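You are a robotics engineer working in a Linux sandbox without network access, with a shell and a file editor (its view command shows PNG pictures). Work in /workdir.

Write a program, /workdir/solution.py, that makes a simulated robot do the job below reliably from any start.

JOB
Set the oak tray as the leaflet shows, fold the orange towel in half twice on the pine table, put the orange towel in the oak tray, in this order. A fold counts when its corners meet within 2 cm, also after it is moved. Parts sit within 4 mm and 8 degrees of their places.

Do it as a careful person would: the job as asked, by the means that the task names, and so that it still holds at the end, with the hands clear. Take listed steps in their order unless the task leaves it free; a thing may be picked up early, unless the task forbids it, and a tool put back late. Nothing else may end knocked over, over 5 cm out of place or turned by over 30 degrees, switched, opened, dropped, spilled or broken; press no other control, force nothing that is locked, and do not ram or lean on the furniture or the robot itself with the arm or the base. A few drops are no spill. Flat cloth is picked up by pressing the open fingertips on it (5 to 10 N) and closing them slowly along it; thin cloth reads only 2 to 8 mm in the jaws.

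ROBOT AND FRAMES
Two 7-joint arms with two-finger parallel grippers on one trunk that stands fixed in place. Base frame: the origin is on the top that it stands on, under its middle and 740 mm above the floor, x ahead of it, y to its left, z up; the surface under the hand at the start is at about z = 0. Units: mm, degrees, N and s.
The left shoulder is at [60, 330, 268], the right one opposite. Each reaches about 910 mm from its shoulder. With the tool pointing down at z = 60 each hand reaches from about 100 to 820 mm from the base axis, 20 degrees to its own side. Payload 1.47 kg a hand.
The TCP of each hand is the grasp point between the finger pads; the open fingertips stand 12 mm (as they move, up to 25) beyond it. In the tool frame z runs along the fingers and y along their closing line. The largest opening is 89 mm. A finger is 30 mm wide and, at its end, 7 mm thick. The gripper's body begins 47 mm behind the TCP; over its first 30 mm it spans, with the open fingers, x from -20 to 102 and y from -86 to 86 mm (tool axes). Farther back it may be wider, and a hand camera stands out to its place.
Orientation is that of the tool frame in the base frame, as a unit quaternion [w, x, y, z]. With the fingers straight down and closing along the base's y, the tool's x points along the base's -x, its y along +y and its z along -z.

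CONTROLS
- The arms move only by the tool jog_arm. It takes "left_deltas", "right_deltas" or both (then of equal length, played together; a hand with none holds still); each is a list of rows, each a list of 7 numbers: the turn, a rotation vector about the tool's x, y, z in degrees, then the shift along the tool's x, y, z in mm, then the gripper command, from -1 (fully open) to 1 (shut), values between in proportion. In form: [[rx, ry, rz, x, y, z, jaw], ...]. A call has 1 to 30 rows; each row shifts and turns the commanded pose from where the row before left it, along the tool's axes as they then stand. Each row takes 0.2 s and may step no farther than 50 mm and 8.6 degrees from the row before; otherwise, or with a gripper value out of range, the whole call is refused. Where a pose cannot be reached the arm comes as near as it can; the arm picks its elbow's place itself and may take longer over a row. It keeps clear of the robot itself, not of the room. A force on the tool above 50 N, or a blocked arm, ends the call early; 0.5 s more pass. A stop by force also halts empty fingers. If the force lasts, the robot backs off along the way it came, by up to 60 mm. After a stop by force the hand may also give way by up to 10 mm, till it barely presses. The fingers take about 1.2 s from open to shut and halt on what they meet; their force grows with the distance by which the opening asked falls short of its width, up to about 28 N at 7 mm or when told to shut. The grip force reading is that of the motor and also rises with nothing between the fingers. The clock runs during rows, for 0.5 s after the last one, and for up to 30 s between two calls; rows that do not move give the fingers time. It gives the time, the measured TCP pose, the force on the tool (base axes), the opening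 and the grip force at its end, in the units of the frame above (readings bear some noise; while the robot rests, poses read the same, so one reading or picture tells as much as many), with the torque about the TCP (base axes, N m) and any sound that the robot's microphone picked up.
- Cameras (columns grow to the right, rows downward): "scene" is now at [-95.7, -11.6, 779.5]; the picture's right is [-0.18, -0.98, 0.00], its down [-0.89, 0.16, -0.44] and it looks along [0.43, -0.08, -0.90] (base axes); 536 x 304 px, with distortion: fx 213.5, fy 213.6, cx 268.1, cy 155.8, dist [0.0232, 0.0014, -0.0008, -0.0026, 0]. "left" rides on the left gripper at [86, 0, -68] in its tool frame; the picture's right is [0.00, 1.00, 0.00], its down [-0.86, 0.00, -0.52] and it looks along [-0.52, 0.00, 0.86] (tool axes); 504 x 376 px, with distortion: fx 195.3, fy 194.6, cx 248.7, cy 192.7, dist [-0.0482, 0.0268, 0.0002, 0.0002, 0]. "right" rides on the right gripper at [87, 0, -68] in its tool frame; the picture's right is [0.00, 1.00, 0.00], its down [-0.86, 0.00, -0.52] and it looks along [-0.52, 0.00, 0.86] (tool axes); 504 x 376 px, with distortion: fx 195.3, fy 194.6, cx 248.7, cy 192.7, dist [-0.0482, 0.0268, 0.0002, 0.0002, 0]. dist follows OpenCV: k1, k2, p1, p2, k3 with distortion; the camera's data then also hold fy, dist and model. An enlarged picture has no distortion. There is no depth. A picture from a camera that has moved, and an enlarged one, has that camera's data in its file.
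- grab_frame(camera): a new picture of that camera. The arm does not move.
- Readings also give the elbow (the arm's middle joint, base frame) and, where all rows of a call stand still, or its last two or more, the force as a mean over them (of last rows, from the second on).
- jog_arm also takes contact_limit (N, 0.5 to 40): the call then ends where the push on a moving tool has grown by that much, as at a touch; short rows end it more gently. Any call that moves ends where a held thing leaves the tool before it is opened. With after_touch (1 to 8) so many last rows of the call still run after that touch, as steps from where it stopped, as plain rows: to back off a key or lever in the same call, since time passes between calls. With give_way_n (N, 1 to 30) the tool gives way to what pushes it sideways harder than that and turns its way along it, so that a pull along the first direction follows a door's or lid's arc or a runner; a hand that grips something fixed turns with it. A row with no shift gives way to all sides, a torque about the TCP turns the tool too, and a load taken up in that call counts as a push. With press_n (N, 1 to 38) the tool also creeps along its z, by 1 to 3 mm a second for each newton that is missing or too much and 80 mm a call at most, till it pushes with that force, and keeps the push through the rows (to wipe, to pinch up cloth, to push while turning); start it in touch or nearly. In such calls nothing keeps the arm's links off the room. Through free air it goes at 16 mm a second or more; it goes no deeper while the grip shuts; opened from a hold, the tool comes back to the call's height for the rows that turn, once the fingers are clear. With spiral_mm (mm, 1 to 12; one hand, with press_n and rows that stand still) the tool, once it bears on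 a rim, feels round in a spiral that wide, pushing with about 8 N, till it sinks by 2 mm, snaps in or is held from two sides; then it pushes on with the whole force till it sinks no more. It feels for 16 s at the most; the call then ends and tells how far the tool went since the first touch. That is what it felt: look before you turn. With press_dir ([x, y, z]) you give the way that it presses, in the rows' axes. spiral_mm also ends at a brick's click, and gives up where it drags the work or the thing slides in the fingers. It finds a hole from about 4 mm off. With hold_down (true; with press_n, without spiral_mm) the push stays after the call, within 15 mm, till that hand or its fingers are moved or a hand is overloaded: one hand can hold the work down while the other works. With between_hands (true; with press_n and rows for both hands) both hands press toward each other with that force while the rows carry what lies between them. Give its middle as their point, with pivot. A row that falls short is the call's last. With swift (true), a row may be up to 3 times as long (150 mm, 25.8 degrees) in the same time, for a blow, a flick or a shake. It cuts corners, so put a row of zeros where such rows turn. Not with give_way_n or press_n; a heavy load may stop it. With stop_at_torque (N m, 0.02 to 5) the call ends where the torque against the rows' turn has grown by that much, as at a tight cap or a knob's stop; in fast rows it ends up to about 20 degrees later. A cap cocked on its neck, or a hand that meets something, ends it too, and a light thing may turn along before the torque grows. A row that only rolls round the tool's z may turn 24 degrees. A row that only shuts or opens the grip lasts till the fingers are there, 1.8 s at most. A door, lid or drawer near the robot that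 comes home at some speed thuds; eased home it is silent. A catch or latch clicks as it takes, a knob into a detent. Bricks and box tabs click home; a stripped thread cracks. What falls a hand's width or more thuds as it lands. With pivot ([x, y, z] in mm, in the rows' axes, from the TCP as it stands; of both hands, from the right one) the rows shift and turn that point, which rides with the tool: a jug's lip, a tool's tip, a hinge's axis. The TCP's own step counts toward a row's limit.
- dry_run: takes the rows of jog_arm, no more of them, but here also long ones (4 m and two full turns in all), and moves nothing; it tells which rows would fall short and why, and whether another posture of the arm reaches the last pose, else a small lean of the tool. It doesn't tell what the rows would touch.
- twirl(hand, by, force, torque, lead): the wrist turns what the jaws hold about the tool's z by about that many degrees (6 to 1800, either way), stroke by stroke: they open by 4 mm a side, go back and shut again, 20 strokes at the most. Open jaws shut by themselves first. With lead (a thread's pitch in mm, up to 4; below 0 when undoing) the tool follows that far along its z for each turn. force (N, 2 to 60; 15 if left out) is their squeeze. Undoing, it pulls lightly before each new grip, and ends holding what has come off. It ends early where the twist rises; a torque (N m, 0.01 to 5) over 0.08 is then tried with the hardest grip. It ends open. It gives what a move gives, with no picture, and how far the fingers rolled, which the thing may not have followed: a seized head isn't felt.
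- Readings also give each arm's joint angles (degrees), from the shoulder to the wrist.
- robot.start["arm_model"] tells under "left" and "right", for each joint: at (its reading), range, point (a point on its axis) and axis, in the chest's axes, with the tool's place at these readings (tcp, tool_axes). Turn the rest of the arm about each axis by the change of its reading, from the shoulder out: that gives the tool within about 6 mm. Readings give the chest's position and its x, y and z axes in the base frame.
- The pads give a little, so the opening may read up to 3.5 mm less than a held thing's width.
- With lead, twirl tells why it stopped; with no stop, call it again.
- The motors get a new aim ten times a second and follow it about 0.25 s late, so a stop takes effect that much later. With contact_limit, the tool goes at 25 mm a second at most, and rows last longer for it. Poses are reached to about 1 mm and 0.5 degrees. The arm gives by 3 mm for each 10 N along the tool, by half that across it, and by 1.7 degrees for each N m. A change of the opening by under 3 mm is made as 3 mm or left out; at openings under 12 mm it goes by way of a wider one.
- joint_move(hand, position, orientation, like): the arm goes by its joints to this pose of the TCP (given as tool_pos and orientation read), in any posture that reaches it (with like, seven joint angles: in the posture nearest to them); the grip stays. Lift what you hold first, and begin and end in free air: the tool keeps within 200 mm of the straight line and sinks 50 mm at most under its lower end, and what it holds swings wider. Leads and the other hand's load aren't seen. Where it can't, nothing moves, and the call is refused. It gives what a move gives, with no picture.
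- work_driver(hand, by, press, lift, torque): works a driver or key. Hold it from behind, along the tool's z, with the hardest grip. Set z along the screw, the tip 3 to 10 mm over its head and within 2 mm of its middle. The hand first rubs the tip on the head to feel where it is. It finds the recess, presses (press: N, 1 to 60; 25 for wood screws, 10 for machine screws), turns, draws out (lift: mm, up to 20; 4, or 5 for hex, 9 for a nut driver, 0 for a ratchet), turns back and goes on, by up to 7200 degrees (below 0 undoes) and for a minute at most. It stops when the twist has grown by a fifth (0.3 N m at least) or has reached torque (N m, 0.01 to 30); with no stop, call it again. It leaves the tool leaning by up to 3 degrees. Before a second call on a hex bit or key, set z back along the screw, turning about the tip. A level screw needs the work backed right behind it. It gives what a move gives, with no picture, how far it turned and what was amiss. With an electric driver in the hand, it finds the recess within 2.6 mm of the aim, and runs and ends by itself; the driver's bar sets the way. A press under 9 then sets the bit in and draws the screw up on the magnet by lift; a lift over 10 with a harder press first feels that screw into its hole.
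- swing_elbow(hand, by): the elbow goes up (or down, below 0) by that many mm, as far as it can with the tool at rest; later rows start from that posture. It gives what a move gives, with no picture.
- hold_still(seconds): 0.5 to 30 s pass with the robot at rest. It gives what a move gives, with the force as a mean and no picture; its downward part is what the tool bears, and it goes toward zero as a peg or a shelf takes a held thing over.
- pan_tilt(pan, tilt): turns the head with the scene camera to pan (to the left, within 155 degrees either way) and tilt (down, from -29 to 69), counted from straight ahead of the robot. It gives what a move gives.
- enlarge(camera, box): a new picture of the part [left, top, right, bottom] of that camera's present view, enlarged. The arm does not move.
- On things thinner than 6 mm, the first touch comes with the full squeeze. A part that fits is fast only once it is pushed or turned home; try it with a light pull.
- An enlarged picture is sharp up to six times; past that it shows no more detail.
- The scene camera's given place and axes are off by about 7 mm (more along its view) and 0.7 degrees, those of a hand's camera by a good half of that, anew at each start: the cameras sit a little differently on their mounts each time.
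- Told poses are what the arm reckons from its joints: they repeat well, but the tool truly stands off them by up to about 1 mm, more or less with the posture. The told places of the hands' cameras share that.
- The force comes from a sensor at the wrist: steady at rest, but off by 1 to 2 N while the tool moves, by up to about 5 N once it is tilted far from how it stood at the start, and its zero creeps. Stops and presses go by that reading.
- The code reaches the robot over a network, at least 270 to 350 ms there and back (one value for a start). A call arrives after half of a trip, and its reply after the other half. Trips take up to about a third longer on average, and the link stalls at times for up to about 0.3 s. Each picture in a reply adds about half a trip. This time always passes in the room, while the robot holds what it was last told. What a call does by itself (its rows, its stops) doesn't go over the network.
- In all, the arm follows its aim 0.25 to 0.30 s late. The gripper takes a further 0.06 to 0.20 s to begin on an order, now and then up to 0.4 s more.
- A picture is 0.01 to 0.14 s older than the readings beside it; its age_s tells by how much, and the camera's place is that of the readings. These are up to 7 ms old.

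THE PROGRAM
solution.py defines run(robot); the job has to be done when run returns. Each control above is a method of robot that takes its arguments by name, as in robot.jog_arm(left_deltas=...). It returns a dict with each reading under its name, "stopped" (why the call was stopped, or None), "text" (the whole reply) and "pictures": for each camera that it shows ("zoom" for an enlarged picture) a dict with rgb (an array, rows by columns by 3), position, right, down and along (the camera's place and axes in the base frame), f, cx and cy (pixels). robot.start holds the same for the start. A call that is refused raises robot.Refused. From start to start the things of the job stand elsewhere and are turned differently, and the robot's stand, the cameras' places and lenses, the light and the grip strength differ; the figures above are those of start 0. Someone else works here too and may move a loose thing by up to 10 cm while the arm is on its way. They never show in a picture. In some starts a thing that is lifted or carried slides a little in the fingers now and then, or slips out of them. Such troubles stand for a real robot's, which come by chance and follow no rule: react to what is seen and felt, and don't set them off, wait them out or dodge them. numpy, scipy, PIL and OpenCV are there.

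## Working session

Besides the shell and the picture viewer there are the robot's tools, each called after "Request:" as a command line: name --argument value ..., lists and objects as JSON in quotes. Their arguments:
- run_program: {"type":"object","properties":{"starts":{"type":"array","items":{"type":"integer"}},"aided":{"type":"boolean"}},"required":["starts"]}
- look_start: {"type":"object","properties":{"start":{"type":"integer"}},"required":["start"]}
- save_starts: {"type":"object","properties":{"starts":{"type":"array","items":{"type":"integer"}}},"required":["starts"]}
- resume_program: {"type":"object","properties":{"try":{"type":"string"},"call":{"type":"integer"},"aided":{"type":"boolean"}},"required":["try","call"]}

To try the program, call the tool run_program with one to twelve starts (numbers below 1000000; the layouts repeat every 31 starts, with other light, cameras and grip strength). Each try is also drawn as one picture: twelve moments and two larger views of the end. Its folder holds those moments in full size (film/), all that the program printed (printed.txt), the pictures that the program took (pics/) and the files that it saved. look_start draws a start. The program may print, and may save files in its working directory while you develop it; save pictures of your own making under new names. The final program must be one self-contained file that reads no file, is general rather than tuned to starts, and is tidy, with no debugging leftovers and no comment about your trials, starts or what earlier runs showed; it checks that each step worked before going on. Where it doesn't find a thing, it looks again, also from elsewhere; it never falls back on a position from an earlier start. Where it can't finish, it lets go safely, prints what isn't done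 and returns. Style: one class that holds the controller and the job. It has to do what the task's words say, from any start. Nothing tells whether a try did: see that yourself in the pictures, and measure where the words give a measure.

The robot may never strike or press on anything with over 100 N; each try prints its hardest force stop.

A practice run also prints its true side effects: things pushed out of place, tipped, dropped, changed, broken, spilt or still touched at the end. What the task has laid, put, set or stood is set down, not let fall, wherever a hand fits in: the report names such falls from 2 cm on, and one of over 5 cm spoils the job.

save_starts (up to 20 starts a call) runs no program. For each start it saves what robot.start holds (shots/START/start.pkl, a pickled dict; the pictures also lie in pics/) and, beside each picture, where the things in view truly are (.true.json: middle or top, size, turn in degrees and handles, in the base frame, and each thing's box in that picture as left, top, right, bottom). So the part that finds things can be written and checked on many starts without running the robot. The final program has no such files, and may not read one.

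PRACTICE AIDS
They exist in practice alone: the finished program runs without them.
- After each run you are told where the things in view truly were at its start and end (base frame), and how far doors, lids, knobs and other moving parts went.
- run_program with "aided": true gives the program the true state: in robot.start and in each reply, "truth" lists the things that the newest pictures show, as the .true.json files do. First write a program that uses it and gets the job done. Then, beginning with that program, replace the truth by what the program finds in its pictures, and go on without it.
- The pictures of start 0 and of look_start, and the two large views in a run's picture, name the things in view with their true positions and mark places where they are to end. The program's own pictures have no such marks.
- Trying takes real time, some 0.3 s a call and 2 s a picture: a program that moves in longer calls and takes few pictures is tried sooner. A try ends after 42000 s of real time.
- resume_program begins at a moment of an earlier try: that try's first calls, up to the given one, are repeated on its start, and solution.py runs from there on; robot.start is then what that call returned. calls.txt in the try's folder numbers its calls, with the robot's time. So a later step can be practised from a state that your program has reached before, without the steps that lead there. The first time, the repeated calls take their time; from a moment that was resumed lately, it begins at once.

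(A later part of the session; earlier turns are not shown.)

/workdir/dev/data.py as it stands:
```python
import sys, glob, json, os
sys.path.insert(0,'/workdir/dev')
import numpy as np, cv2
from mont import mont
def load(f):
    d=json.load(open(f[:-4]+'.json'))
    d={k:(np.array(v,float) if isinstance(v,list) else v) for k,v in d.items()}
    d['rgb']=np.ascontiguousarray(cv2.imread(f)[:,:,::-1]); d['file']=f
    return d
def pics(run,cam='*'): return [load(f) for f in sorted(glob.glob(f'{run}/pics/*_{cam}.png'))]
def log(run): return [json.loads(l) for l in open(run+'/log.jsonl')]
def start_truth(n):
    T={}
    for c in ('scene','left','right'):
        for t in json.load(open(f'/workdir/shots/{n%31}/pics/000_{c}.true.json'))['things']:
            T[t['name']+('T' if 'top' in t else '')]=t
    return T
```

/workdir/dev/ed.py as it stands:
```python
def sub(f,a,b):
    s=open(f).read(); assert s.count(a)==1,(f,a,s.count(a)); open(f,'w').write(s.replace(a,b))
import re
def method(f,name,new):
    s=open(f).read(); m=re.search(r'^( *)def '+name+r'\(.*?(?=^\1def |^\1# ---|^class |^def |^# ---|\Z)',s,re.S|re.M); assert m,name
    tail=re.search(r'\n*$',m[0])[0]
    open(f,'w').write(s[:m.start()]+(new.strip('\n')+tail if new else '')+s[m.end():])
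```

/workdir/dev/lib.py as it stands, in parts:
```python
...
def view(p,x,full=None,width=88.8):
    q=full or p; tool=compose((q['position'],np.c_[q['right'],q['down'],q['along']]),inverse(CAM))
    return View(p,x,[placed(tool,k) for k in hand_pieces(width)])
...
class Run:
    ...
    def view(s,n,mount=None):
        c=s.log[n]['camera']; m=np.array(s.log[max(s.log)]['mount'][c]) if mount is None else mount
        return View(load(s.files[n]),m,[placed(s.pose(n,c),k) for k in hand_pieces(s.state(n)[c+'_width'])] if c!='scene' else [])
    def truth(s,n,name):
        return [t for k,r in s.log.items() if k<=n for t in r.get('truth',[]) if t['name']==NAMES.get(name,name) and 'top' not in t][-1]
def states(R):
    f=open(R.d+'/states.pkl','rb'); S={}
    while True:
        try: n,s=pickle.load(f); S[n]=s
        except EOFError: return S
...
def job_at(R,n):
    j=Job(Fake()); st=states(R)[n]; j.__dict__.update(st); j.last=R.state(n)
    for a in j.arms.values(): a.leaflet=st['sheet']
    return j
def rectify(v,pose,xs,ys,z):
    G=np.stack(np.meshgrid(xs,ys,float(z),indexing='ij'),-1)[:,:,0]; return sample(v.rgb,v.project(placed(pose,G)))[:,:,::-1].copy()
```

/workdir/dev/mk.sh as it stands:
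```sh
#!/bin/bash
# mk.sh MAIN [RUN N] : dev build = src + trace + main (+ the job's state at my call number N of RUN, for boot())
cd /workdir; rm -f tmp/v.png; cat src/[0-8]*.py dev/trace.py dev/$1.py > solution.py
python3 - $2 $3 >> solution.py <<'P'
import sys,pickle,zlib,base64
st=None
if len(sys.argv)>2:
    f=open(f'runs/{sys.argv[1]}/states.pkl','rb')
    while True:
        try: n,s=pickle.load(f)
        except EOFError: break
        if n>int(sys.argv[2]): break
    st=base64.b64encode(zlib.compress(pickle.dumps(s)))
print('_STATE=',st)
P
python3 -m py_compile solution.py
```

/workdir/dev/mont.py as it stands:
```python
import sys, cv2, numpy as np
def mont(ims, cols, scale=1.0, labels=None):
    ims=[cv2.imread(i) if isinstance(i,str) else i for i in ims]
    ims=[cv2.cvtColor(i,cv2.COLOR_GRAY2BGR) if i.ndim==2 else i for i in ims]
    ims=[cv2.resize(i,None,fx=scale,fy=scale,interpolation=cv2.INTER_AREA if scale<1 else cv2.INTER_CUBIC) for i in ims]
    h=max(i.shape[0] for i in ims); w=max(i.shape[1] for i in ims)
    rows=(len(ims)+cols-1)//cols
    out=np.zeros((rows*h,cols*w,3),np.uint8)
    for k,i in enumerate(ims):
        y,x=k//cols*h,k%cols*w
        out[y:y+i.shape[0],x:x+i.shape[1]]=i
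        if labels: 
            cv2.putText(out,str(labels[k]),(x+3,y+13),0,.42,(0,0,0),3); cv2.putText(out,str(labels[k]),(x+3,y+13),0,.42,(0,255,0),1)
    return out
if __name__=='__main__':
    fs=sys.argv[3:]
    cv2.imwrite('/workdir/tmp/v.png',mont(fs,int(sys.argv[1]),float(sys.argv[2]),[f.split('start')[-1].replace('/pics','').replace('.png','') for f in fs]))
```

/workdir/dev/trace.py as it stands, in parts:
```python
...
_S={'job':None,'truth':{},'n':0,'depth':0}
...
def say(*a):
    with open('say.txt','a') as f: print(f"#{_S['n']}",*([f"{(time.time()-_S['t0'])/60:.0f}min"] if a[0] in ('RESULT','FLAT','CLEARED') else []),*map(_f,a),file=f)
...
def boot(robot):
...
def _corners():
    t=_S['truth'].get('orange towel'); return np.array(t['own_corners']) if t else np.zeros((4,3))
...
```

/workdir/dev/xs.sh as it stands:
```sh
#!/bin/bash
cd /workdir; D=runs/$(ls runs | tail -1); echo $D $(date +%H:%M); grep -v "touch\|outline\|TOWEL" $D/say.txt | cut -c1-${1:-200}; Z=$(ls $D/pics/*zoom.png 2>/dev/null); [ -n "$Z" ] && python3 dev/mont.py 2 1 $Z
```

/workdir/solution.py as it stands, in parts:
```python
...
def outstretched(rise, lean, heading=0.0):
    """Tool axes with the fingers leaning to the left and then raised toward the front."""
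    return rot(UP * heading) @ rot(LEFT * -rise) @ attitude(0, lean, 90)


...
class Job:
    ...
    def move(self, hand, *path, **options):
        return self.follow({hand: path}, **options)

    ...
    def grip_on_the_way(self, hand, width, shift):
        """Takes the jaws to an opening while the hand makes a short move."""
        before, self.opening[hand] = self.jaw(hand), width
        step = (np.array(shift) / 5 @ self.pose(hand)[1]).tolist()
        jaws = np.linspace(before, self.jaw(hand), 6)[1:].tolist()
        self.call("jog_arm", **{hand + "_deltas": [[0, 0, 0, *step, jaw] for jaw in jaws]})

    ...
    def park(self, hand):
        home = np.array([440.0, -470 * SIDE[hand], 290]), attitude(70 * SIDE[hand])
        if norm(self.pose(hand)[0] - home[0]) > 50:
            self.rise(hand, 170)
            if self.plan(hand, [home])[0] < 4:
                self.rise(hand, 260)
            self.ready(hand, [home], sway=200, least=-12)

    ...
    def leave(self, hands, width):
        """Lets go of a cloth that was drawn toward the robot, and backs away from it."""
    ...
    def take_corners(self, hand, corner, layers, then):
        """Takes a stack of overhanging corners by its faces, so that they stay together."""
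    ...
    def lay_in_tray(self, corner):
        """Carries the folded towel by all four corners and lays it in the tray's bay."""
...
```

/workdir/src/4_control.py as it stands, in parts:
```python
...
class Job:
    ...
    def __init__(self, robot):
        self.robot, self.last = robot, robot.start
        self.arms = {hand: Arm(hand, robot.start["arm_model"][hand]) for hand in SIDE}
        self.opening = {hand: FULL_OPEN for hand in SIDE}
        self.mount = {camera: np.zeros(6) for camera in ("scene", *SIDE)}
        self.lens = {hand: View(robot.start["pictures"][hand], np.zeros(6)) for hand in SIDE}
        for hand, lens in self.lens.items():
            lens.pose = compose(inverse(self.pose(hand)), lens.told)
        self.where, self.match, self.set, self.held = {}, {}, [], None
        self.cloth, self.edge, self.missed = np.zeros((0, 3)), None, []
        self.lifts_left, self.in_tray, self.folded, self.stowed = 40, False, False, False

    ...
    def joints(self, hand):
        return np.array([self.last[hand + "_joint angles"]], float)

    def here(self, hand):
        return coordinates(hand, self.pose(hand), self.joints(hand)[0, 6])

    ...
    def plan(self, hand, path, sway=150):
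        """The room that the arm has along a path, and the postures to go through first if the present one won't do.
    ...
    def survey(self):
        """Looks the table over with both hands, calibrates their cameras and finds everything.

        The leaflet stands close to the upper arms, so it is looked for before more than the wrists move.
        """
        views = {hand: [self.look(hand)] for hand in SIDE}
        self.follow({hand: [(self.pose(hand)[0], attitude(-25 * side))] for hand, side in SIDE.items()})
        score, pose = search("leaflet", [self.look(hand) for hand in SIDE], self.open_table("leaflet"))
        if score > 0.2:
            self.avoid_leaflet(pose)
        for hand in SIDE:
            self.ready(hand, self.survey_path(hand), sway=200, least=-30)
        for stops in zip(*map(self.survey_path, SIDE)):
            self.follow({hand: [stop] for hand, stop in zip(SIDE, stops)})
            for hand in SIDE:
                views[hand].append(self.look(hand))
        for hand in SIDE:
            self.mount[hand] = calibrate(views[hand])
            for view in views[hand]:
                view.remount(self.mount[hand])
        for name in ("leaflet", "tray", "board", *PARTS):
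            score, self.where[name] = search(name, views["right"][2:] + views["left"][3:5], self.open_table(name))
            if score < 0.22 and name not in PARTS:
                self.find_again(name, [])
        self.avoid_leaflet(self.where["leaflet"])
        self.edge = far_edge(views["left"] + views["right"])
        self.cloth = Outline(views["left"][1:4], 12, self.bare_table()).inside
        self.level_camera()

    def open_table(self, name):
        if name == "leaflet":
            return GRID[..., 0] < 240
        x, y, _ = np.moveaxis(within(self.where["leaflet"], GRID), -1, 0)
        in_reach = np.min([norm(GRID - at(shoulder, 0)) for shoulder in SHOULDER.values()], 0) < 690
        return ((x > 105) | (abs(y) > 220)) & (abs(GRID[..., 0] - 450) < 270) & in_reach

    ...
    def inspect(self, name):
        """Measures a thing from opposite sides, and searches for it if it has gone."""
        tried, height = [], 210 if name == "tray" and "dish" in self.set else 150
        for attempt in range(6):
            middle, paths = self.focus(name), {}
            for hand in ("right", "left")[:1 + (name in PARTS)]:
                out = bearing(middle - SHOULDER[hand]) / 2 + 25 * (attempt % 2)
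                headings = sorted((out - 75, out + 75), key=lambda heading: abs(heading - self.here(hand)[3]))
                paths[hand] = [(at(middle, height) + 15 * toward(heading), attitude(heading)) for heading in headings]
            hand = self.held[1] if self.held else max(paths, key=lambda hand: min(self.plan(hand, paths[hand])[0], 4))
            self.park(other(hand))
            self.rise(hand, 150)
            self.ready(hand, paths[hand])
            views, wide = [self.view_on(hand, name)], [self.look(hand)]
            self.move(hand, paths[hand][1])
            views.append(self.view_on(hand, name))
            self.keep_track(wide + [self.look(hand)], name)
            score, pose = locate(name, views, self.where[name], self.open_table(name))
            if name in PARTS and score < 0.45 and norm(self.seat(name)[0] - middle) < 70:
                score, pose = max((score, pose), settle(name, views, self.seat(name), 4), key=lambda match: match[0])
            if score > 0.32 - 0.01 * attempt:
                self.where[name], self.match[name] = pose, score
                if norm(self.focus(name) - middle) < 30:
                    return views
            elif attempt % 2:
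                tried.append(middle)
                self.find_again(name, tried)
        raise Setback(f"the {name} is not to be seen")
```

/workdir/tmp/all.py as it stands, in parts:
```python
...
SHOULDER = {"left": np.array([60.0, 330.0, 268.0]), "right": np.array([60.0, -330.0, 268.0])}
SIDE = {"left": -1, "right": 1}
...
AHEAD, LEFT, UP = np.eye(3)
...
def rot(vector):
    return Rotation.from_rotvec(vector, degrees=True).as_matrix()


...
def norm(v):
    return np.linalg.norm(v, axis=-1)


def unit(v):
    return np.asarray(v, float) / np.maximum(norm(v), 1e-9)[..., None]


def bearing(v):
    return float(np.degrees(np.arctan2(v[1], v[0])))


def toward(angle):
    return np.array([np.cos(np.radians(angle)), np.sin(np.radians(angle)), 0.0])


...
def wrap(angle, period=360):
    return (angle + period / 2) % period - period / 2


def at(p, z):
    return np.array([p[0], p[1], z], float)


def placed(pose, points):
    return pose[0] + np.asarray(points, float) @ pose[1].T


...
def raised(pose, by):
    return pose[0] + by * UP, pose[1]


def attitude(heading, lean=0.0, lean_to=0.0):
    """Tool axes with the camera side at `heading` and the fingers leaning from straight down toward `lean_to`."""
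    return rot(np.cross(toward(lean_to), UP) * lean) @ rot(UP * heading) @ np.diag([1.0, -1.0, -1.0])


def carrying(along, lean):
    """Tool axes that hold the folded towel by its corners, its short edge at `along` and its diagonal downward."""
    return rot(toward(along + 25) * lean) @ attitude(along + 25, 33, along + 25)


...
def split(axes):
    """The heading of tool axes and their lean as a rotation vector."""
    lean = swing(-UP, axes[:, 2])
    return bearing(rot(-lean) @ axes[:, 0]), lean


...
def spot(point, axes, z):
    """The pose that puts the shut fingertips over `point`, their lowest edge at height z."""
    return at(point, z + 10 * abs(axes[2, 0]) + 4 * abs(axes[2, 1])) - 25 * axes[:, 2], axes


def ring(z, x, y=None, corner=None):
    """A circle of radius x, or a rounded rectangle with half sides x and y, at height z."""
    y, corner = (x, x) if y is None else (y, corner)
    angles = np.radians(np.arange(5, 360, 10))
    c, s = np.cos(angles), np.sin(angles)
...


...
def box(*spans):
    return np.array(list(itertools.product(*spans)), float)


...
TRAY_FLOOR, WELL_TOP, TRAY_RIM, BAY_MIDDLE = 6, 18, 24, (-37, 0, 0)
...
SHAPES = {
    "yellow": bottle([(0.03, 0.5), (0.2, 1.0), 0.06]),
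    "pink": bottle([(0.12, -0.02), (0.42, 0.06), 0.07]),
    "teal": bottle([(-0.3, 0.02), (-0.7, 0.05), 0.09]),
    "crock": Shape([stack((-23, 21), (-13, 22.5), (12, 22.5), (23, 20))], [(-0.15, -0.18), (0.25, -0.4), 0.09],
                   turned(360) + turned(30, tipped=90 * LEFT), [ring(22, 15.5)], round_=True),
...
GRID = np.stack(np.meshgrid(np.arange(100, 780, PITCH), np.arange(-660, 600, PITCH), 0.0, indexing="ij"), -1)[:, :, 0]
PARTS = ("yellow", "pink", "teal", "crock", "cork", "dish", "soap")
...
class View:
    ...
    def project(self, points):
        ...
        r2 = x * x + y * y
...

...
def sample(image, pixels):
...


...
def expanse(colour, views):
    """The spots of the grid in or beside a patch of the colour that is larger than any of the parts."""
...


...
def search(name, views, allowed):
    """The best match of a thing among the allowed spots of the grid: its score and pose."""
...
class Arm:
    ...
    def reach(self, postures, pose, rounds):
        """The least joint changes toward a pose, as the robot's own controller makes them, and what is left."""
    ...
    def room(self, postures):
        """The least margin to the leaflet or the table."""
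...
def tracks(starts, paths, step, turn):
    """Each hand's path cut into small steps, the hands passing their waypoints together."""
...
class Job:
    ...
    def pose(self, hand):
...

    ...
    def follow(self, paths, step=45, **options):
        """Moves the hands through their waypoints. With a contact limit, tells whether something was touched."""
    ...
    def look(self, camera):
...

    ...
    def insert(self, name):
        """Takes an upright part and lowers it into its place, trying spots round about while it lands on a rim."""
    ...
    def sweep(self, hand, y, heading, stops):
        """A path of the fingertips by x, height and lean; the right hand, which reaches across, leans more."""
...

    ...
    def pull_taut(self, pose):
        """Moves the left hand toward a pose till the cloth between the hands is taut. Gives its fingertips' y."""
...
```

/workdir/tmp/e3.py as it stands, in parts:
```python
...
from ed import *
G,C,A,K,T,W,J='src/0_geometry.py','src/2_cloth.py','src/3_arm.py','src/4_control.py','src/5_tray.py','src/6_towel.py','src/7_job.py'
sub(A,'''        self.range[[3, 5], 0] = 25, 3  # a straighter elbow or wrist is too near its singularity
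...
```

View /workdir/tmp/v.png

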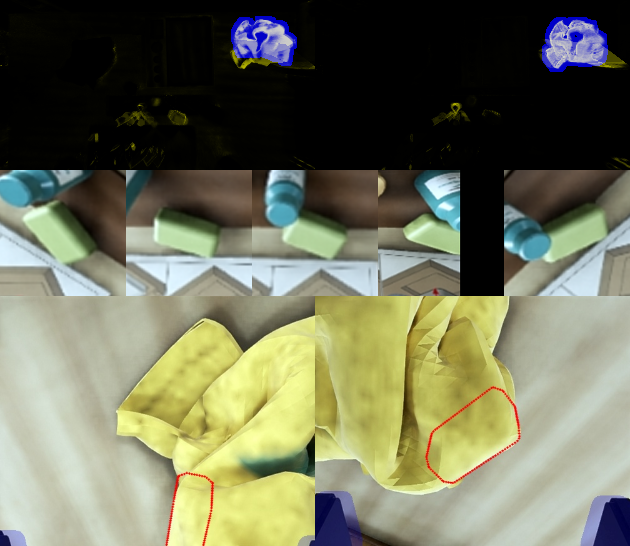

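```bash
cd /workdir && cat > tmp/q6.py <<'P'
exec(open("dev/lib.py").read())
import re,os
out={}
for d in sorted(glob.glob('runs/0[3-9]*_start*'),reverse=True):
    s=int(d.split('start')[1])
    if s in out or not os.path.exists(d+'/states.pkl') or not os.path.exists(d+'/say.txt'): continue
    m=re.search(r'#(\d+) calib',open(d+'/say.txt').read())
    if not m: continue
    R=Run(d); n=int(m[1]); row={}
    try:
      for h in SIDE:
        vs=[R.view(k) for k in R.files if 4<k<=n and R.log[k]['camera']==h]
        def med(P):
            px=[v.project(P[None]) for v in vs]; c=np.concatenate([sample(v.chroma,q)[0][sample(v.clear,q)[0]>0] for v,q in zip(vs,px)]); return np.median(c,0) if len(c)>5 else np.full(2,np.nan)
        row[h,'table']=med(box(range(420,720,20),range(-300,500,20),[0]))
        for p in PARTS:
            t=R.truth(n,p); c=np.array(t['centre'])
            if t['tilt']<10: row[h,p]=med(c+ring(SHAPES[p].points[:,2].max()*(p not in('crock','dish')),6))
        t=R.truth(n,'tray'); row[h,'tray']=med(placed((at(t['centre'],6),rot(UP*t['yaw'])),ring(0,50)+BAY_MIDDLE))
        t=R.truth(n,'board'); row[h,'board']=med(placed((at(t['centre'],8),rot(UP*t['yaw'])),box(range(-200,200,20),(-30,30),[0])))
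      out[s]=row
    except Exception as e: print(d,e)
pickle.dump(out,open('tmp/chroma.pkl','wb')); print(len(out))
for h in SIDE:
  T=np.array([r[h,'table'] for r in out.values()]); print(h,'table',T.mean(0).round(2).tolist(),T.std(0).round(3).tolist(),T.min(0).round(2).tolist(),T.max(0).round(2).tolist())
for p in (*PARTS,'tray','board'):
    h='right'; a=np.array([[r[h,p],r[h,'table']] for r in out.values() if (h,p) in r and not np.isnan(r[h,p][0])],float); b=a[:,0]-a[:,1]+T.mean(0)
    print(p,len(a),'raw',a[:,0].mean(0).round(2).tolist(),a[:,0].std(0).round(3).tolist(),'bal',b.std(0).round(3).tolist(),SHAPES[p].colour)
P
python3 tmp/q6.py 2>&1 | sed 's/\([0-9]\.[0-9][0-9][0-9]\)[0-9]*/\1/g'
```

```text
runs/039_start6 need at least one array to concatenate
runs/039_start13 need at least one array to concatenate
runs/039_start12 need at least one array to concatenate
runs/038_start9 need at least one array to concatenate
runs/038_start6 need at least one array to concatenate
runs/038_start5 need at least one array to concatenate
runs/038_start19 need at least one array to concatenate
runs/038_start12 need at least one array to concatenate
runs/038_start11 need at least one array to concatenate
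runs/037_start5 need at least one array to concatenate
runs/037_start26 need at least one array to concatenate
runs/037_start22 need at least one array to concatenate
runs/037_start19 need at least one array to concatenate
runs/037_start0 need at least one array to concatenate
runs/036_start5 need at least one array to concatenate
runs/036_start26 need at least one array to concatenate
runs/036_start22 need at least one array to concatenate
runs/036_start1 need at least one array to concatenate
runs/035_start57 need at least one array to concatenate
runs/035_start1 need at least one array to concatenate
66
left table [0.109, 0.230] [0.035, 0.050] [0.019, 0.109] [0.189, 0.370]
right table [0.200, 0.319] [0.043, 0.056] [0.109, 0.170] [0.280, 0.430]
yellow 59 raw [0.03, 0.39] [0.032, 0.081] bal [0.041, 0.074] [(0.03, 0.5), (0.2, 1.0), 0.06]
pink 47 raw [0.1, -0.01] [0.041, 0.027] bal [0.046, 0.04] [(0.12, -0.02), (0.42, 0.06), 0.07]
teal 47 raw [-0.47, 0.0] [0.065, 0.042] bal [0.054, 0.037] [(-0.3, 0.02), (-0.7, 0.05), 0.09]
crock 61 raw [-0.07, -0.2] [0.094, 0.065] bal [0.107, 0.058] [(-0.15, -0.18), (0.25, -0.4), 0.09]
cork 66 raw [0.18, 0.42] [0.04, 0.057] bal [0.027, 0.027] [(0.15, 0.38), (0.35, 0.66), 0.05]
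dish 62 raw [0.0, 0.01] [0.021, 0.018] bal [0.039, 0.052] [(-0.01, -0.02), (0.05, 0.08), 0.05]
soap 63 raw [-0.04, 0.34] [0.032, 0.084] bal [0.039, 0.066] [(-0.03, 0.3), (-0.06, 0.7), 0.05]
tray 66 raw [0.28, 0.43] [0.04, 0.058] bal [0.025, 0.035] [(0.18, 0.33), (0.36, 0.52), 0.07]
board 66 raw [0.32, 0.33] [0.04, 0.057] bal [0.038, 0.038] [(0.22, 0.2), (0.42, 0.42), 0.05]
```

```bash
cd /workdir && python3 - <<'P'
import sys; sys.path.insert(0,'dev')
from ed import *
C='src/4_control.py'
sub(C,'''        for name in ("leaflet", "tray", "board", *PARTS):
            score, self.where[name] = search(name, views["right"][2:] + views["left"][3:5], self.open_table(name))
''','''        near = views["right"][2:] + views["left"][3:5]
        self.laundry = cv2.dilate(expanse(SHAPES["yellow"].colour, near), None, iterations=6) > 0
        for name in ("leaflet", "tray", "board", *PARTS):
            score, self.where[name] = search(name, near, self.open_table(name))
''')
sub(C,'''(abs(GRID[..., 0] - 450) < 270) & in_reach''','''(abs(GRID[..., 0] - 450) < 270) & in_reach & ~self.laundry''')
sub(C,'''        self.cloth, self.edge, self.missed = np.zeros((0, 3)), None, []''','''        self.cloth, self.laundry, self.edge, self.missed = np.zeros((0, 3)), None, None, []''')
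sub(C,'''                paths[hand] = [(at(middle, height) + 15 * toward(heading), attitude(heading)) for heading in headings]
''','''                reach = at(middle - SHOULDER[hand], 0)
                over = at(middle, height) - np.clip(norm(reach) - 640, 0, 35) * unit(reach)
                paths[hand] = [(over + 15 * toward(heading), attitude(heading)) for heading in headings]
''')
P
cat > tmp/q7.py <<'P'
exec(open("dev/lib.py").read())
import re
np.set_printoptions(precision=2)
C=pickle.load(open('tmp/chroma.pkl','rb')); a=np.array([r['right','soap'] for r in C.values() if ('right','soap') in r]); print(a[np.argsort(a[:,0])][[0,1,2,3,4,-4,-3,-2,-1]].T, np.sort(a[:,1])[[0,1,2,3,-2,-1]])
cols=[SHAPES['soap'].colour,[(-0.05,0.25),(-0.08,0.7),0.06]]
for d in sorted(glob.glob('runs/088*')+glob.glob('runs/095*')+glob.glob('runs/094_start62[569]')+glob.glob('runs/094_start63[1456]')):
    R=Run(d); n=int(re.search(r'#(\d+) calib',open(d+'/say.txt').read())[1]); j=job_at(R,n+3)
    V={h:[R.view(k) for k in R.files if 3<k<=n and R.log[k]['camera']==h] for h in SIDE}; vs=V['right'][2:]+V['left'][3:5]
    j.laundry=cv2.dilate(expanse(SHAPES["yellow"].colour, vs), None, iterations=6) > 0; G=GRID[j.laundry]
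    row=[]
    for c in cols:
        SHAPES['soap'].colour=c; s,p=search('soap',vs,j.open_table('soap')); t=R.truth(n,'soap')['centre']; row+=[round(s,2),int(norm(p[0]-t))]
    row.append(round(search('soap',vs,j.open_table('soap')&(norm(GRID-at(t,0))>50))[0],2))
    print(d[-3:],len(G) and (G.min(0)[:2].astype(int).tolist(),G.max(0)[:2].astype(int).tolist()),*row,flush=True)
P
python3 tmp/q7.py
```

```text
[[-0.16 -0.12 -0.12 -0.08 -0.07  0.    0.01  0.02  0.05]
 [ 0.28  0.36  0.39  0.36  0.51  0.42  0.35  0.33  0.33]] [0.13 0.16 0.2  0.2  0.5  0.51]
310 ([468, -660], [736, -388]) 0.48 2 0.54 1 0.29
311 ([468, -660], [736, -340]) 0.55 2 0.54 1 0.19
312 ([464, -660], [736, -388]) 0.49 0 0.52 0 0.43
313 ([468, -660], [736, -388]) 0.44 1 0.41 1 0.2
314 ([468, -596], [736, -292]) 0.66 2 0.64 2 0.18
317 ([468, -608], [736, -292]) 0.68 2 0.68 2 0.21
318 ([464, -600], [736, -288]) 0.59 7 0.6 7 0.15
322 ([464, -620], [736, -288]) 0.62 1 0.61 1 0.2
323 ([464, -660], [736, -340]) 0.59 2 0.6 2 0.19
335 ([468, -628], [736, -292]) 0.58 1 0.53 1 0.17
337 ([468, -660], [736, -292]) 0.63 1 0.6 1 0.18
340 ([484, -660], [732, -340]) 0.49 3 0.42 1 0.15
625 ([468, -612], [732, -292]) 0.6 1 0.55 2 0.16
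626 ([468, -660], [736, -292]) 0.6 1 0.57 1 0.29
629 ([468, -660], [736, -388]) 0.59 0 0.58 0 0.18
631 ([464, -660], [736, -340]) 0.55 3 0.53 3 0.15
634 ([468, -604], [736, -292]) 0.55 1 0.49 1 0.19
635 ([464, -660], [736, -336]) 0.65 2 0.64 2 0.19
636 ([468, -660], [736, -388]) 0.41 6 0.45 0 0.19
623 ([464, -660], [736, -388]) 0.33 1 0.33 1 0.16
627 ([468, -596], [736, -292]) 0.65 1 0.65 1 0.18
630 ([468, -660], [736, -336]) 0.53 1 0.49 0 0.25
632 ([468, -600], [736, -292]) 0.58 1 0.61 1 0.2
637 ([468, -596], [732, -288]) 0.27 0 0.33 1 0.21
638 ([468, -604], [736, -292]) 0.63 1 0.6 1 0.19
639 ([468, -592], [736, -292]) 0.72 0 0.72 0 0.19
640 ([464, -608], [736, -292]) 0.61 0 0.59 0 0.19
641 ([464, -660], [736, -288]) 0.65 1 0.61 1 0.22
642 ([468, -588], [736, -292]) 0.61 2 0.6 3 0.23
643 ([468, -660], [736, -384]) 0.54 1 0.58 1 0.23
644 ([464, -600], [736, -288]) 0.6 1 0.58 1 0.22
```

```bash
cd /workdir && python3 - <<'P'
import sys; sys.path.insert(0,'dev')
from ed import *
sub('src/4_control.py','iterations=6) > 0','iterations=3) > 0')
sub('src/1_vision.py','[(-0.03, 0.3), (-0.06, 0.7), 0.05]','[(-0.05, 0.25), (-0.08, 0.7), 0.06]')
P
for s in 640 632 638 623 642; do grep "RESULT fold2\|RESULT gripped" runs/095_start$s/say.txt | cut -c1-30 | tr '\n' ' '; done; sed -n 466,484p runs/095_start640/calls.txt | cut -c1-80
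cat > tmp/q8.py <<'P'
exec(open("dev/lib.py").read())
import re
for d in sorted(glob.glob('runs/095*')):
    m=re.search(r'#(\d+) \d+min RESULT gripped',open(d+'/say.txt').read())
    if not m: continue
    R=Run(d); n=int(m[1])+1; j=job_at(R,n); tray=j.where['tray']; along=bearing(tray[1][:,0]); along=wrap(along+45,180)-45
    row=[]
    for leans in ([28]*6,[45,60,60,60,45,28],[50,75,75,70,50,28]):
        end = placed(tray, BAY_MIDDLE) + rot(UP * along) @ [52, -68, 0]
        way=[spot(end-b*toward(along-63),carrying(along,l),z) for (b,z),l in zip(((215, 305), (230, 235), (165, 185), (70, 108), (20, 51), (0, 23)),leans)]
        r,legs=j.plan('right',way,60); a=j.arms['right']; q=j.joints('right'); Q=[]
        for p in tracks({'right':j.here('right')},{'right':way},50,12)['right']: q=a.reach(q,p,4)[0]; Q.append(q[0])
        Q=np.array(Q); row.append((round(r),len(legs),'J7',int(Q[:,6].max()),'J6',int(Q[:,5].min()),'room',int(a.room(Q).min())))
    print(d[-3:],round(along),j.joints('right')[0].astype(int),*row)
P
python3 tmp/q8.py | tr -d "',"
```

```text
#466 35min RESULT fold2 20 [[2 #474 36min RESULT gripped 17 [ #615 51min RESULT fold2 21 [[4 #623 51min RESULT gripped 17 [ #551 47min RESULT fold2 19 [[1 #559 48min RESULT gripped 16 [ #403 28min RESULT fold2 17 [[3 #411 28min RESULT gripped 13 [ #386 25min RESULT fold2 12 [[2 #394 26min RESULT gripped 10 [ 466 966.2 s grab_frame
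467 971.0 s jog_arm
468 975.0 s jog_arm
469 976.5 s jog_arm
470 981.0 s jog_arm
471 982.9 s jog_arm
472 984.2 s jog_arm
473 986.1 s jog_arm
474 986.4 s grab_frame
475 990.4 s jog_arm
476 996.4 s jog_arm
477 1001.5 s jog_arm
478 1003.0 s jog_arm
479 1006.3 s jog_arm
480 1007.9 s jog_arm
481 1008.2 s grab_frame
482 1013.5 s jog_arm
483 1013.8 s grab_frame
484 1015.3 s jog_arm
623 -2 [157 -52 -91  91 -63  51  52] (26 0 J7 52 J6 42 room 24) (13 0 J7 52 J6 37 room 24) (17 1 J7 52 J6 36 room 24)
627 -92 [157 -53 -90  91 -65  52  53] (2 1 J7 183 J6 38 room 33) (-41 1 J7 225 J6 42 room 33) (-49 1 J7 234 J6 42 room 33)
632 -91 [159 -66 -79  89 -79  64  56] (-5 1 J7 175 J6 64 room 72) (-73 1 J7 203 J6 64 room 72) (-73 1 J7 214 J6 64 room 51)
638 -86 [158 -65 -79  90 -78  63  56] (3 1 J7 174 J6 63 room 56) (-59 1 J7 203 J6 63 room 56) (-56 1 J7 214 J6 63 room 50)
639 -89 [159 -67 -78  89 -80  65  56] (2 1 J7 174 J6 65 room 90) (-81 1 J7 201 J6 65 room 78) (-86 1 J7 212 J6 65 room 51)
640 -94 [159 -64 -81  89 -78  63  55] (-11 1 J7 177 J6 63 room 87) (-59 1 J7 206 J6 63 room 70) (-56 1 J7 218 J6 63 room 50)
641 -93 [160 -67 -78  88 -80  65  56] (-22 1 J7 176 J6 65 room 54) (-63 1 J7 203 J6 65 room 54) (-60 1 J7 214 J6 65 room 40)
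642 -91 [160 -67 -79  88 -80  65  56] (-56 1 J7 180 J6 65 room 90) (-88 1 J7 205 J6 65 room 61) (-93 1 J7 217 J6 65 room 41)
643 -83 [157 -51 -92  91 -63  50  52] (11 1 J7 181 J6 28 room 70) (-57 1 J7 231 J6 34 room 63) (-65 1 J7 237 J6 32 room 44)
644 -92 [159 -66 -79  90 -80  63  57] (-10 1 J7 175 J6 63 room 83) (-68 1 J7 203 J6 63 room 78) (-67 1 J7 215 J6 63 room 51)
```

```bash
cd /workdir; for d in runs/088*; do grep -q "RESULT end" $d/say.txt && echo ${d#*start} $(grep "RESULT fold1" $d/say.txt | head -1 | cut -d' ' -f5,6) $(grep -B1 "RESULT fold2" $d/say.txt | head -2 | sed 's/ top.*//; s/.*TOWEL//; s/.*RESULT fold2 \([0-9]*\).*/\1/'); done; grep "FLAT\|grip \[l.*\[r" runs/095_start640/say.txt runs/095_start644/say.txt | cut -c1-90
cat > dev/m_y.py <<'P'
@guarded
def run(robot):
    j=boot(robot); y0={h:placed(j.pose(h),25*UP)[1] for h in SIDE}; first=True
    span=norm(placed(j.pose('left'),25*UP)-placed(j.pose('right'),25*UP))-4; y={'right':40,'left':40+span}
    for name,stops in V.items():
        def way(h,yy):
            out=[]
            for x,z,lean,dy,skew,tilt in [(-90,180,45,stops[0][3],0,0),(34,160,54,*stops[0][3:])]+stops:
                s=SIDE[h]; short=(span-np.sqrt(span**2-skew**2-tilt**2))*(h=='left')
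                out+=j.sweep(h,yy+dy-short,90,[(j.edge+x+max(0,-s*skew),z+max(0,-s*tilt),lean)])
            return out
        try:
            j.follow({h:[raised(j.pose(h),70),way(h,y[h])[0]] for h in SIDE},step=25)
            if first: y['left']=j.pull_taut(way('left',y['left']+45)[0])-5; first=False; span=y['left']-y['right']
            j.follow({h:way(h,y[h]) for h in SIDE},step=25)
        except Setback: pass
        j.look('scene'); k=_corners(); o=_S.setdefault('order',sorted(range(4),key=lambda i:(k[i,1]>k[:,1].mean(),k[i,2]))); k=k[o]
        say('R',name,(k[1]-k[0]).astype(int),(k[3]-k[2]).astype(int),k[0].astype(int),k[2].astype(int))
P
```

```text
310 [2.0,1.0] [4.0,-1.0] [[749,26,20],[751,19,3],[753,19,8],[760,14,13]] .27 16
311 [3.0,.00] [6.0,1.0] [[758,21,4],[755,14,12],[751,31,23],[756,21,-2]] .26 17
312 [2.0,-5.0] [7.0,-2.0] [[759,21,-1],[763,18,3],[764,32,15],[757,26,-6]] .27 14
313 [1.0,1.0] [2.0,.00] [[758,33,20],[749,23,3],[752,24,10],[765,21,12]] .28 16
314 [6.0,1.0] [1.0,2.0] [[753,10,4],[760,29,4],[754,28,0],[758,28,16]] .26 20
318 [5.0,2.0] [-1.0,.00] [[754,25,-9],[762,31,18],[760,11,12],[761,27,7]] .26 20
323 [2.0,-1.0] [3.0,1.0] [[756,28,2],[761,17,12],[757,34,21],[754,29,-3]] .27 17
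335 [1.0,-2.0] [2.0,-1.0] [[757,25,1],[762,18,5],[759,33,14],[756,27,-5]] .27 15
337 [2.0,-1.0] [5.0,-1.0] [[761,26,-1],[759,18,9],[760,33,18],[759,27,-7]] .26 15
340 [2.0,-3.0] [5.0,-1.0] [[757,21,3],[762,17,7],[756,29,22],[756,24,-2]] .27 13
runs/095_start640/say.txt:#424 29min FLAT
runs/095_start640/say.txt:#431 grip [l,4.8,18.4] [r,4.8,19.0]
runs/095_start644/say.txt:#310 21min FLAT
runs/095_start644/say.txt:#316 grip [l,4.4,26.8] [r,4.4,26.5]
```

```bash
cd /workdir && sed -i "s/j.edge+x+max(0,-s\*skew)/j.edge+x+min(0,s*skew)/" dev/m_y.py && dev/mk.sh m_y 095_start640 432 && cat >> solution.py <<'P'
V=dict(base=[(36,50,54,0,0,0),(-50,22,45,0,0,0),(-98,10,22,0,0,0)],
a1=[(36,50,54,30,0,0),(15,50,54,30,0,0),(-15,50,50,-20,0,0),(-50,22,45,-20,0,0),(-98,10,22,-20,0,0)],
a2=[(36,130,54,30,0,0),(12,120,54,30,0,0),(0,100,52,-20,0,0),(-50,22,45,-20,0,0),(-98,10,22,-20,0,0)],
b=[(36,50,54,30,0,0),(-20,30,48,30,0,0),(-50,22,45,10,0,0),(-98,10,22,-20,0,0)],
cl=[(36,50,54,0,0,0),(20,40,50,0,90,0),(-30,22,45,0,70,0),(-98,10,22,0,0,0)],
cr=[(36,50,54,0,0,0),(20,40,50,0,-90,0),(-30,22,45,0,-70,0),(-98,10,22,0,0,0)],
e=[(36,50,54,0,0,0),(-50,22,45,0,0,0),(-98,10,22,0,0,0),(-98,10,22,-20,0,0)],
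e2=[(36,50,54,20,0,0),(-50,22,45,20,0,0),(-60,80,40,20,0,0),(-60,80,40,-20,0,0),(-98,10,22,-20,0,0)],
dl=[(36,50,54,0,0,80),(-30,22,45,0,0,60),(-98,10,22,0,0,0)],
base2=[(36,50,54,0,0,0),(-50,22,45,0,0,0),(-98,10,22,0,0,0)])
P
sed -n 431,433p runs/095_start640/calls.txt
```

```text
431 878.8 s jog_arm
432 880.1 s jog_arm
433 882.8 s jog_arm
```

Request:
resume_program --try "095_start640" --call 432 --aided true

```text
start 640: the program ran to its end; ended at 966 s after 34 calls; force stops 0; side effects: wt towel is still touched; picture: runs/096_start640/film.png
truly, at the start (base frame, mm): oak tray middle [570.0, -185.0, 12.0], turned 86.0 degrees; teal miniature middle [354.0, 74.0, 44.0], turned 29.0 degrees; pink miniature middle [349.0, 167.0, 44.0], turned -28.0 degrees; yellow miniature middle [415.0, 87.0, 36.0], turned -83.0 degrees; stoneware crock middle [338.0, -32.0, 31.0], turned 91.0 degrees; wide cork middle [340.0, -102.0, 19.0], turned 91.0 degrees; china dish middle [298.0, -246.0, 20.0], turned 98.0 degrees; olive soap tablet middle [362.0, -168.0, 19.0], turned -12.0 degrees; orange towel middle [570.0, 265.0, 22.0], its own corners [[562.0, 339.0, 3.0], [465.0, 237.0, 15.0], [657.0, 211.0, 3.0], [564.0, 329.0, 78.0]], 29% lying open; pine table top [340.0, -10.0, 0.0], turned -90.0 degrees; oak tray top [567.0, -223.0, 6.0], turned 86.0 degrees; toiletries board middle [339.0, -52.0, 4.0], turned 91.0 degrees; oak tray leaflet middle [174.0, 16.0, 133.0], turned 90.0 degrees
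truly, at the end (base frame, mm): oak tray middle [570.0, -185.0, 12.0], turned 86.0 degrees; teal miniature middle [549.0, -93.0, 42.0], turned 25.0 degrees; pink miniature middle [510.0, -89.0, 42.0], turned -31.0 degrees; yellow miniature middle [470.0, -87.0, 42.0], turned -88.0 degrees; stoneware crock middle [597.0, -96.0, 29.0], turned 87.0 degrees; wide cork middle [598.0, -95.0, 55.0], turned 87.0 degrees; china dish middle [668.0, -101.0, 18.0], turned 86.0 degrees; olive soap tablet middle [668.0, -101.0, 31.0], turned -94.0 degrees; orange towel middle [706.0, 224.0, 4.0], its own corners [[766.0, 421.0, 4.0], [764.0, 25.0, 0.0], [762.0, 24.0, -7.0], [768.0, 421.0, -5.0]], 48% lying open; pine table top [340.0, -10.0, 0.0], turned -90.0 degrees; oak tray top [568.0, -223.0, 6.0], turned 86.0 degrees; toiletries board middle [339.0, -52.0, 4.0], turned 91.0 degrees
```

```bash
cd /workdir && dev/xs.sh
```

```text
runs/096_start640 11:55
#7 R base [4,3,7] [1,0,6] [760,26,-5] [763,421,0]
#10 R a1 [3,1,6] [0,2,7] [761,6,-6] [764,401,0]
#13 R a2 [2,2,7] [-1,2,8] [761,5,-5] [765,401,-1]
#16 R b [1,-1,8] [0,0,8] [762,8,-7] [765,403,-3]
#19 R cl [1,2,8] [1,1,7] [762,25,-6] [762,422,-1]
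#22 R cr [2,3,7] [-1,2,9] [762,23,-7] [765,420,-2]
#25 R e [1,1,7] [-2,1,9] [762,7,-6] [765,403,-1]
#28 R e2 [1,1,7] [-2,1,8] [763,4,-6] [765,401,-1]
#31 R dl [1,1,8] [0,0,8] [763,25,-9] [765,422,-4]
#34 R base2 [1,1,7] [-1,0,10] [762,24,-7] [767,421,-6]
```

```bash
cd /workdir; cat > tmp/q9.py <<'P'
exec(open("dev/lib.py").read())
rows=[]
for d,n in (('095_start640',465),('095_start642',385)):
    R=Run(d); ks=[k for k in R.files if k<=n+1][-2:]; ims=[]
    for k in ks:
        xs,ys=np.arange(780,600,-.6),np.arange(240,-10,-.6); im=rectify(R.view(k),(np.zeros(3),np.eye(3)),xs,ys,14)
        g=im[...,1].astype(float); im=cv2.cvtColor(np.uint8(np.clip((g-np.median(g[60:240,60:340]))*4+128,0,255)),cv2.COLOR_GRAY2BGR)
        for c in R.truth(k,'orange towel')['own_corners']: cv2.circle(im,(int((240-c[1])/.6),int((780-c[0])/.6)),2,(0,0,255),-1)
        ims.append(im)
    rows.append(np.hstack(ims))
cv2.imwrite('tmp/v.png',np.vstack(rows))
P
python3 tmp/q9.py
```

```text
(no output)
```

View /workdir/tmp/v.png

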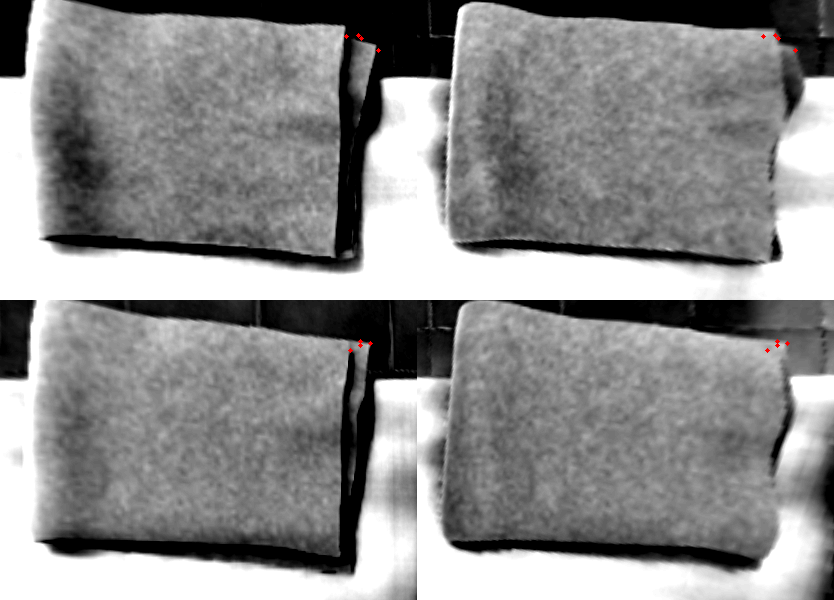

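```bash
cd /workdir && cat > dev/m_z.py <<'P'
def rep(j,tag,cam='scene'):
    j.look(cam); k=_corners(); o=_S.setdefault('order',sorted(range(4),key=lambda i:(k[i,1]>k[:,1].mean(),k[i,2]))); k=k[o]
    say('R',tag,k[0].astype(int),(k[1]-k[0]).astype(int),(k[2]-k[0]).astype(int),(k[3]-k[2]).astype(int),'2D',max(norm((a-b)[:2]) for a in k for b in k)); return k
@guarded
def run(robot):
    j=boot(robot)
    if 'draw' in V:
        span=norm(placed(j.pose('left'),25*UP)-placed(j.pose('right'),25*UP))-4; y={'right':40,'left':40+span}; stops=V['draw']
        def way(h,yy): return [j.sweep(h,yy+dy,90,[(j.edge+x+2*SIDE[h]*-(z==10),z,lean)])[0] for x,z,lean,dy in [(-90,180,45,stops[0][3]),(34,160,54,stops[0][3])]+stops]
        j.follow({h:[raised(j.pose(h),70),way(h,y[h])[0]] for h in SIDE},step=25)
        y['left']=j.pull_taut(way('left',y['left']+45)[0])-V.get('ease',5)
        j.follow({h:way(h,y[h]) for h in SIDE},step=V.get('step',25)); j.leave(SIDE,40); j.park('right')
    k=rep(j,'fold1'); m=k[:,1].mean(); start,goal=np.array([j.edge+24,m+198,0]),np.array([j.edge+19,m-198,0])
    if 'pre' in V: exec(V['pre'],{**globals(),**locals()})
    turn = [spot([j.edge + x, goal[1] + share * (start[1] - goal[1]) + y], outstretched(*angles), z) for x, share, y, z, *angles in V.get('path',j.PAGE_TURN)]
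    j.take_corners("left", start, 2, turn); rep(j,'grip')
    j.move("left", *turn[:-2], step=20); rep(j,'landed')
    exec(V['do'],{**globals(),**locals()}) if 'do' in V else j.grip_on_the_way("left", 36, [0, -12, 0])
    j.move("left", *turn[-2:], step=15); k=rep(j,'away')
    if V.get('carry'): j.lay_in_tray(np.array([goal[0],k[:,1].min()+3,0])); rep(j,'end')
P
cat > dev/z.sh <<'P'
#!/bin/bash
cd /workdir; dev/mk.sh m_z $1 $2; echo "$3" >> solution.py
P
chmod +x dev/z.sh; dev/z.sh 095_start640 432 'V=dict(draw=[(36,50,54,45),(-15,30,48,45),(-50,22,45,10),(-98,10,22,-30)])'
```

```text
(no output)
```

Request:
resume_program --try "095_start640" --call 432 --aided true

```text
start 640: the program ran to its end; ended at 931 s after 23 calls; force stops 0; side effects: none; picture: runs/097_start640/film.png
truly, at the start (base frame, mm): oak tray middle [570.0, -185.0, 12.0], turned 86.0 degrees; teal miniature middle [354.0, 74.0, 44.0], turned 29.0 degrees; pink miniature middle [349.0, 167.0, 44.0], turned -28.0 degrees; yellow miniature middle [415.0, 87.0, 36.0], turned -83.0 degrees; stoneware crock middle [338.0, -32.0, 31.0], turned 91.0 degrees; wide cork middle [340.0, -102.0, 19.0], turned 91.0 degrees; china dish middle [298.0, -246.0, 20.0], turned 98.0 degrees; olive soap tablet middle [362.0, -168.0, 19.0], turned -12.0 degrees; orange towel middle [570.0, 265.0, 22.0], its own corners [[562.0, 339.0, 3.0], [465.0, 237.0, 15.0], [657.0, 211.0, 3.0], [564.0, 329.0, 78.0]], 29% lying open; pine table top [340.0, -10.0, 0.0], turned -90.0 degrees; oak tray top [567.0, -223.0, 6.0], turned 86.0 degrees; toiletries board middle [339.0, -52.0, 4.0], turned 91.0 degrees; oak tray leaflet middle [174.0, 16.0, 133.0], turned 90.0 degrees
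truly, at the end (base frame, mm): oak tray middle [570.0, -185.0, 12.0], turned 86.0 degrees; teal miniature middle [549.0, -93.0, 42.0], turned 25.0 degrees; pink miniature middle [510.0, -89.0, 42.0], turned -31.0 degrees; yellow miniature middle [470.0, -87.0, 42.0], turned -88.0 degrees; stoneware crock middle [597.0, -96.0, 29.0], turned 87.0 degrees; wide cork middle [598.0, -95.0, 55.0], turned 87.0 degrees; china dish middle [668.0, -101.0, 18.0], turned 86.0 degrees; olive soap tablet middle [668.0, -101.0, 31.0], turned -94.0 degrees; orange towel middle [693.0, 109.0, 12.0], its own corners [[757.0, 5.0, 10.0], [748.0, 15.0, 8.0], [746.0, 14.0, 3.0], [757.0, 21.0, 21.0]], 27% lying open; pine table top [340.0, -10.0, 0.0], turned -90.0 degrees; oak tray top [568.0, -223.0, 6.0], turned 86.0 degrees; yellow t-shirt middle [606.0, -442.0, 31.0], its own corners (two of the hem, then the upper outer ends) [[574.0, -453.0, 9.0], [600.0, -460.0, 1.0], [664.0, -528.0, 1.0], [579.0, -342.0, 2.0]], the middle of its top edge [649.0, -425.0, 2.0], 22% lying open; toiletries board middle [339.0, -52.0, 4.0], turned 91.0 degrees
```

```bash
cd /workdir && dev/xs.sh
```

```text
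runs/097_start640 12:00
#10 R fold1 [748,16,3] [1,1,6] [10,394,-2] [3,-2,6] 2D 394
#10 TIGHT left 4.0 ([686,457,156] y-0 t136)
#17 grip [l,4.8,27.9]
#18 R grip [748,16,3] [1,1,6] [-4,374,37] [1,1,4] 2D 375
#20 R landed [746,14,3] [2,1,6] [-27,33,60] [3,-2,1] 2D 43
#23 R away [746,14,3] [2,1,5] [11,7,18] [0,-16,-11] 2D 16.0
```

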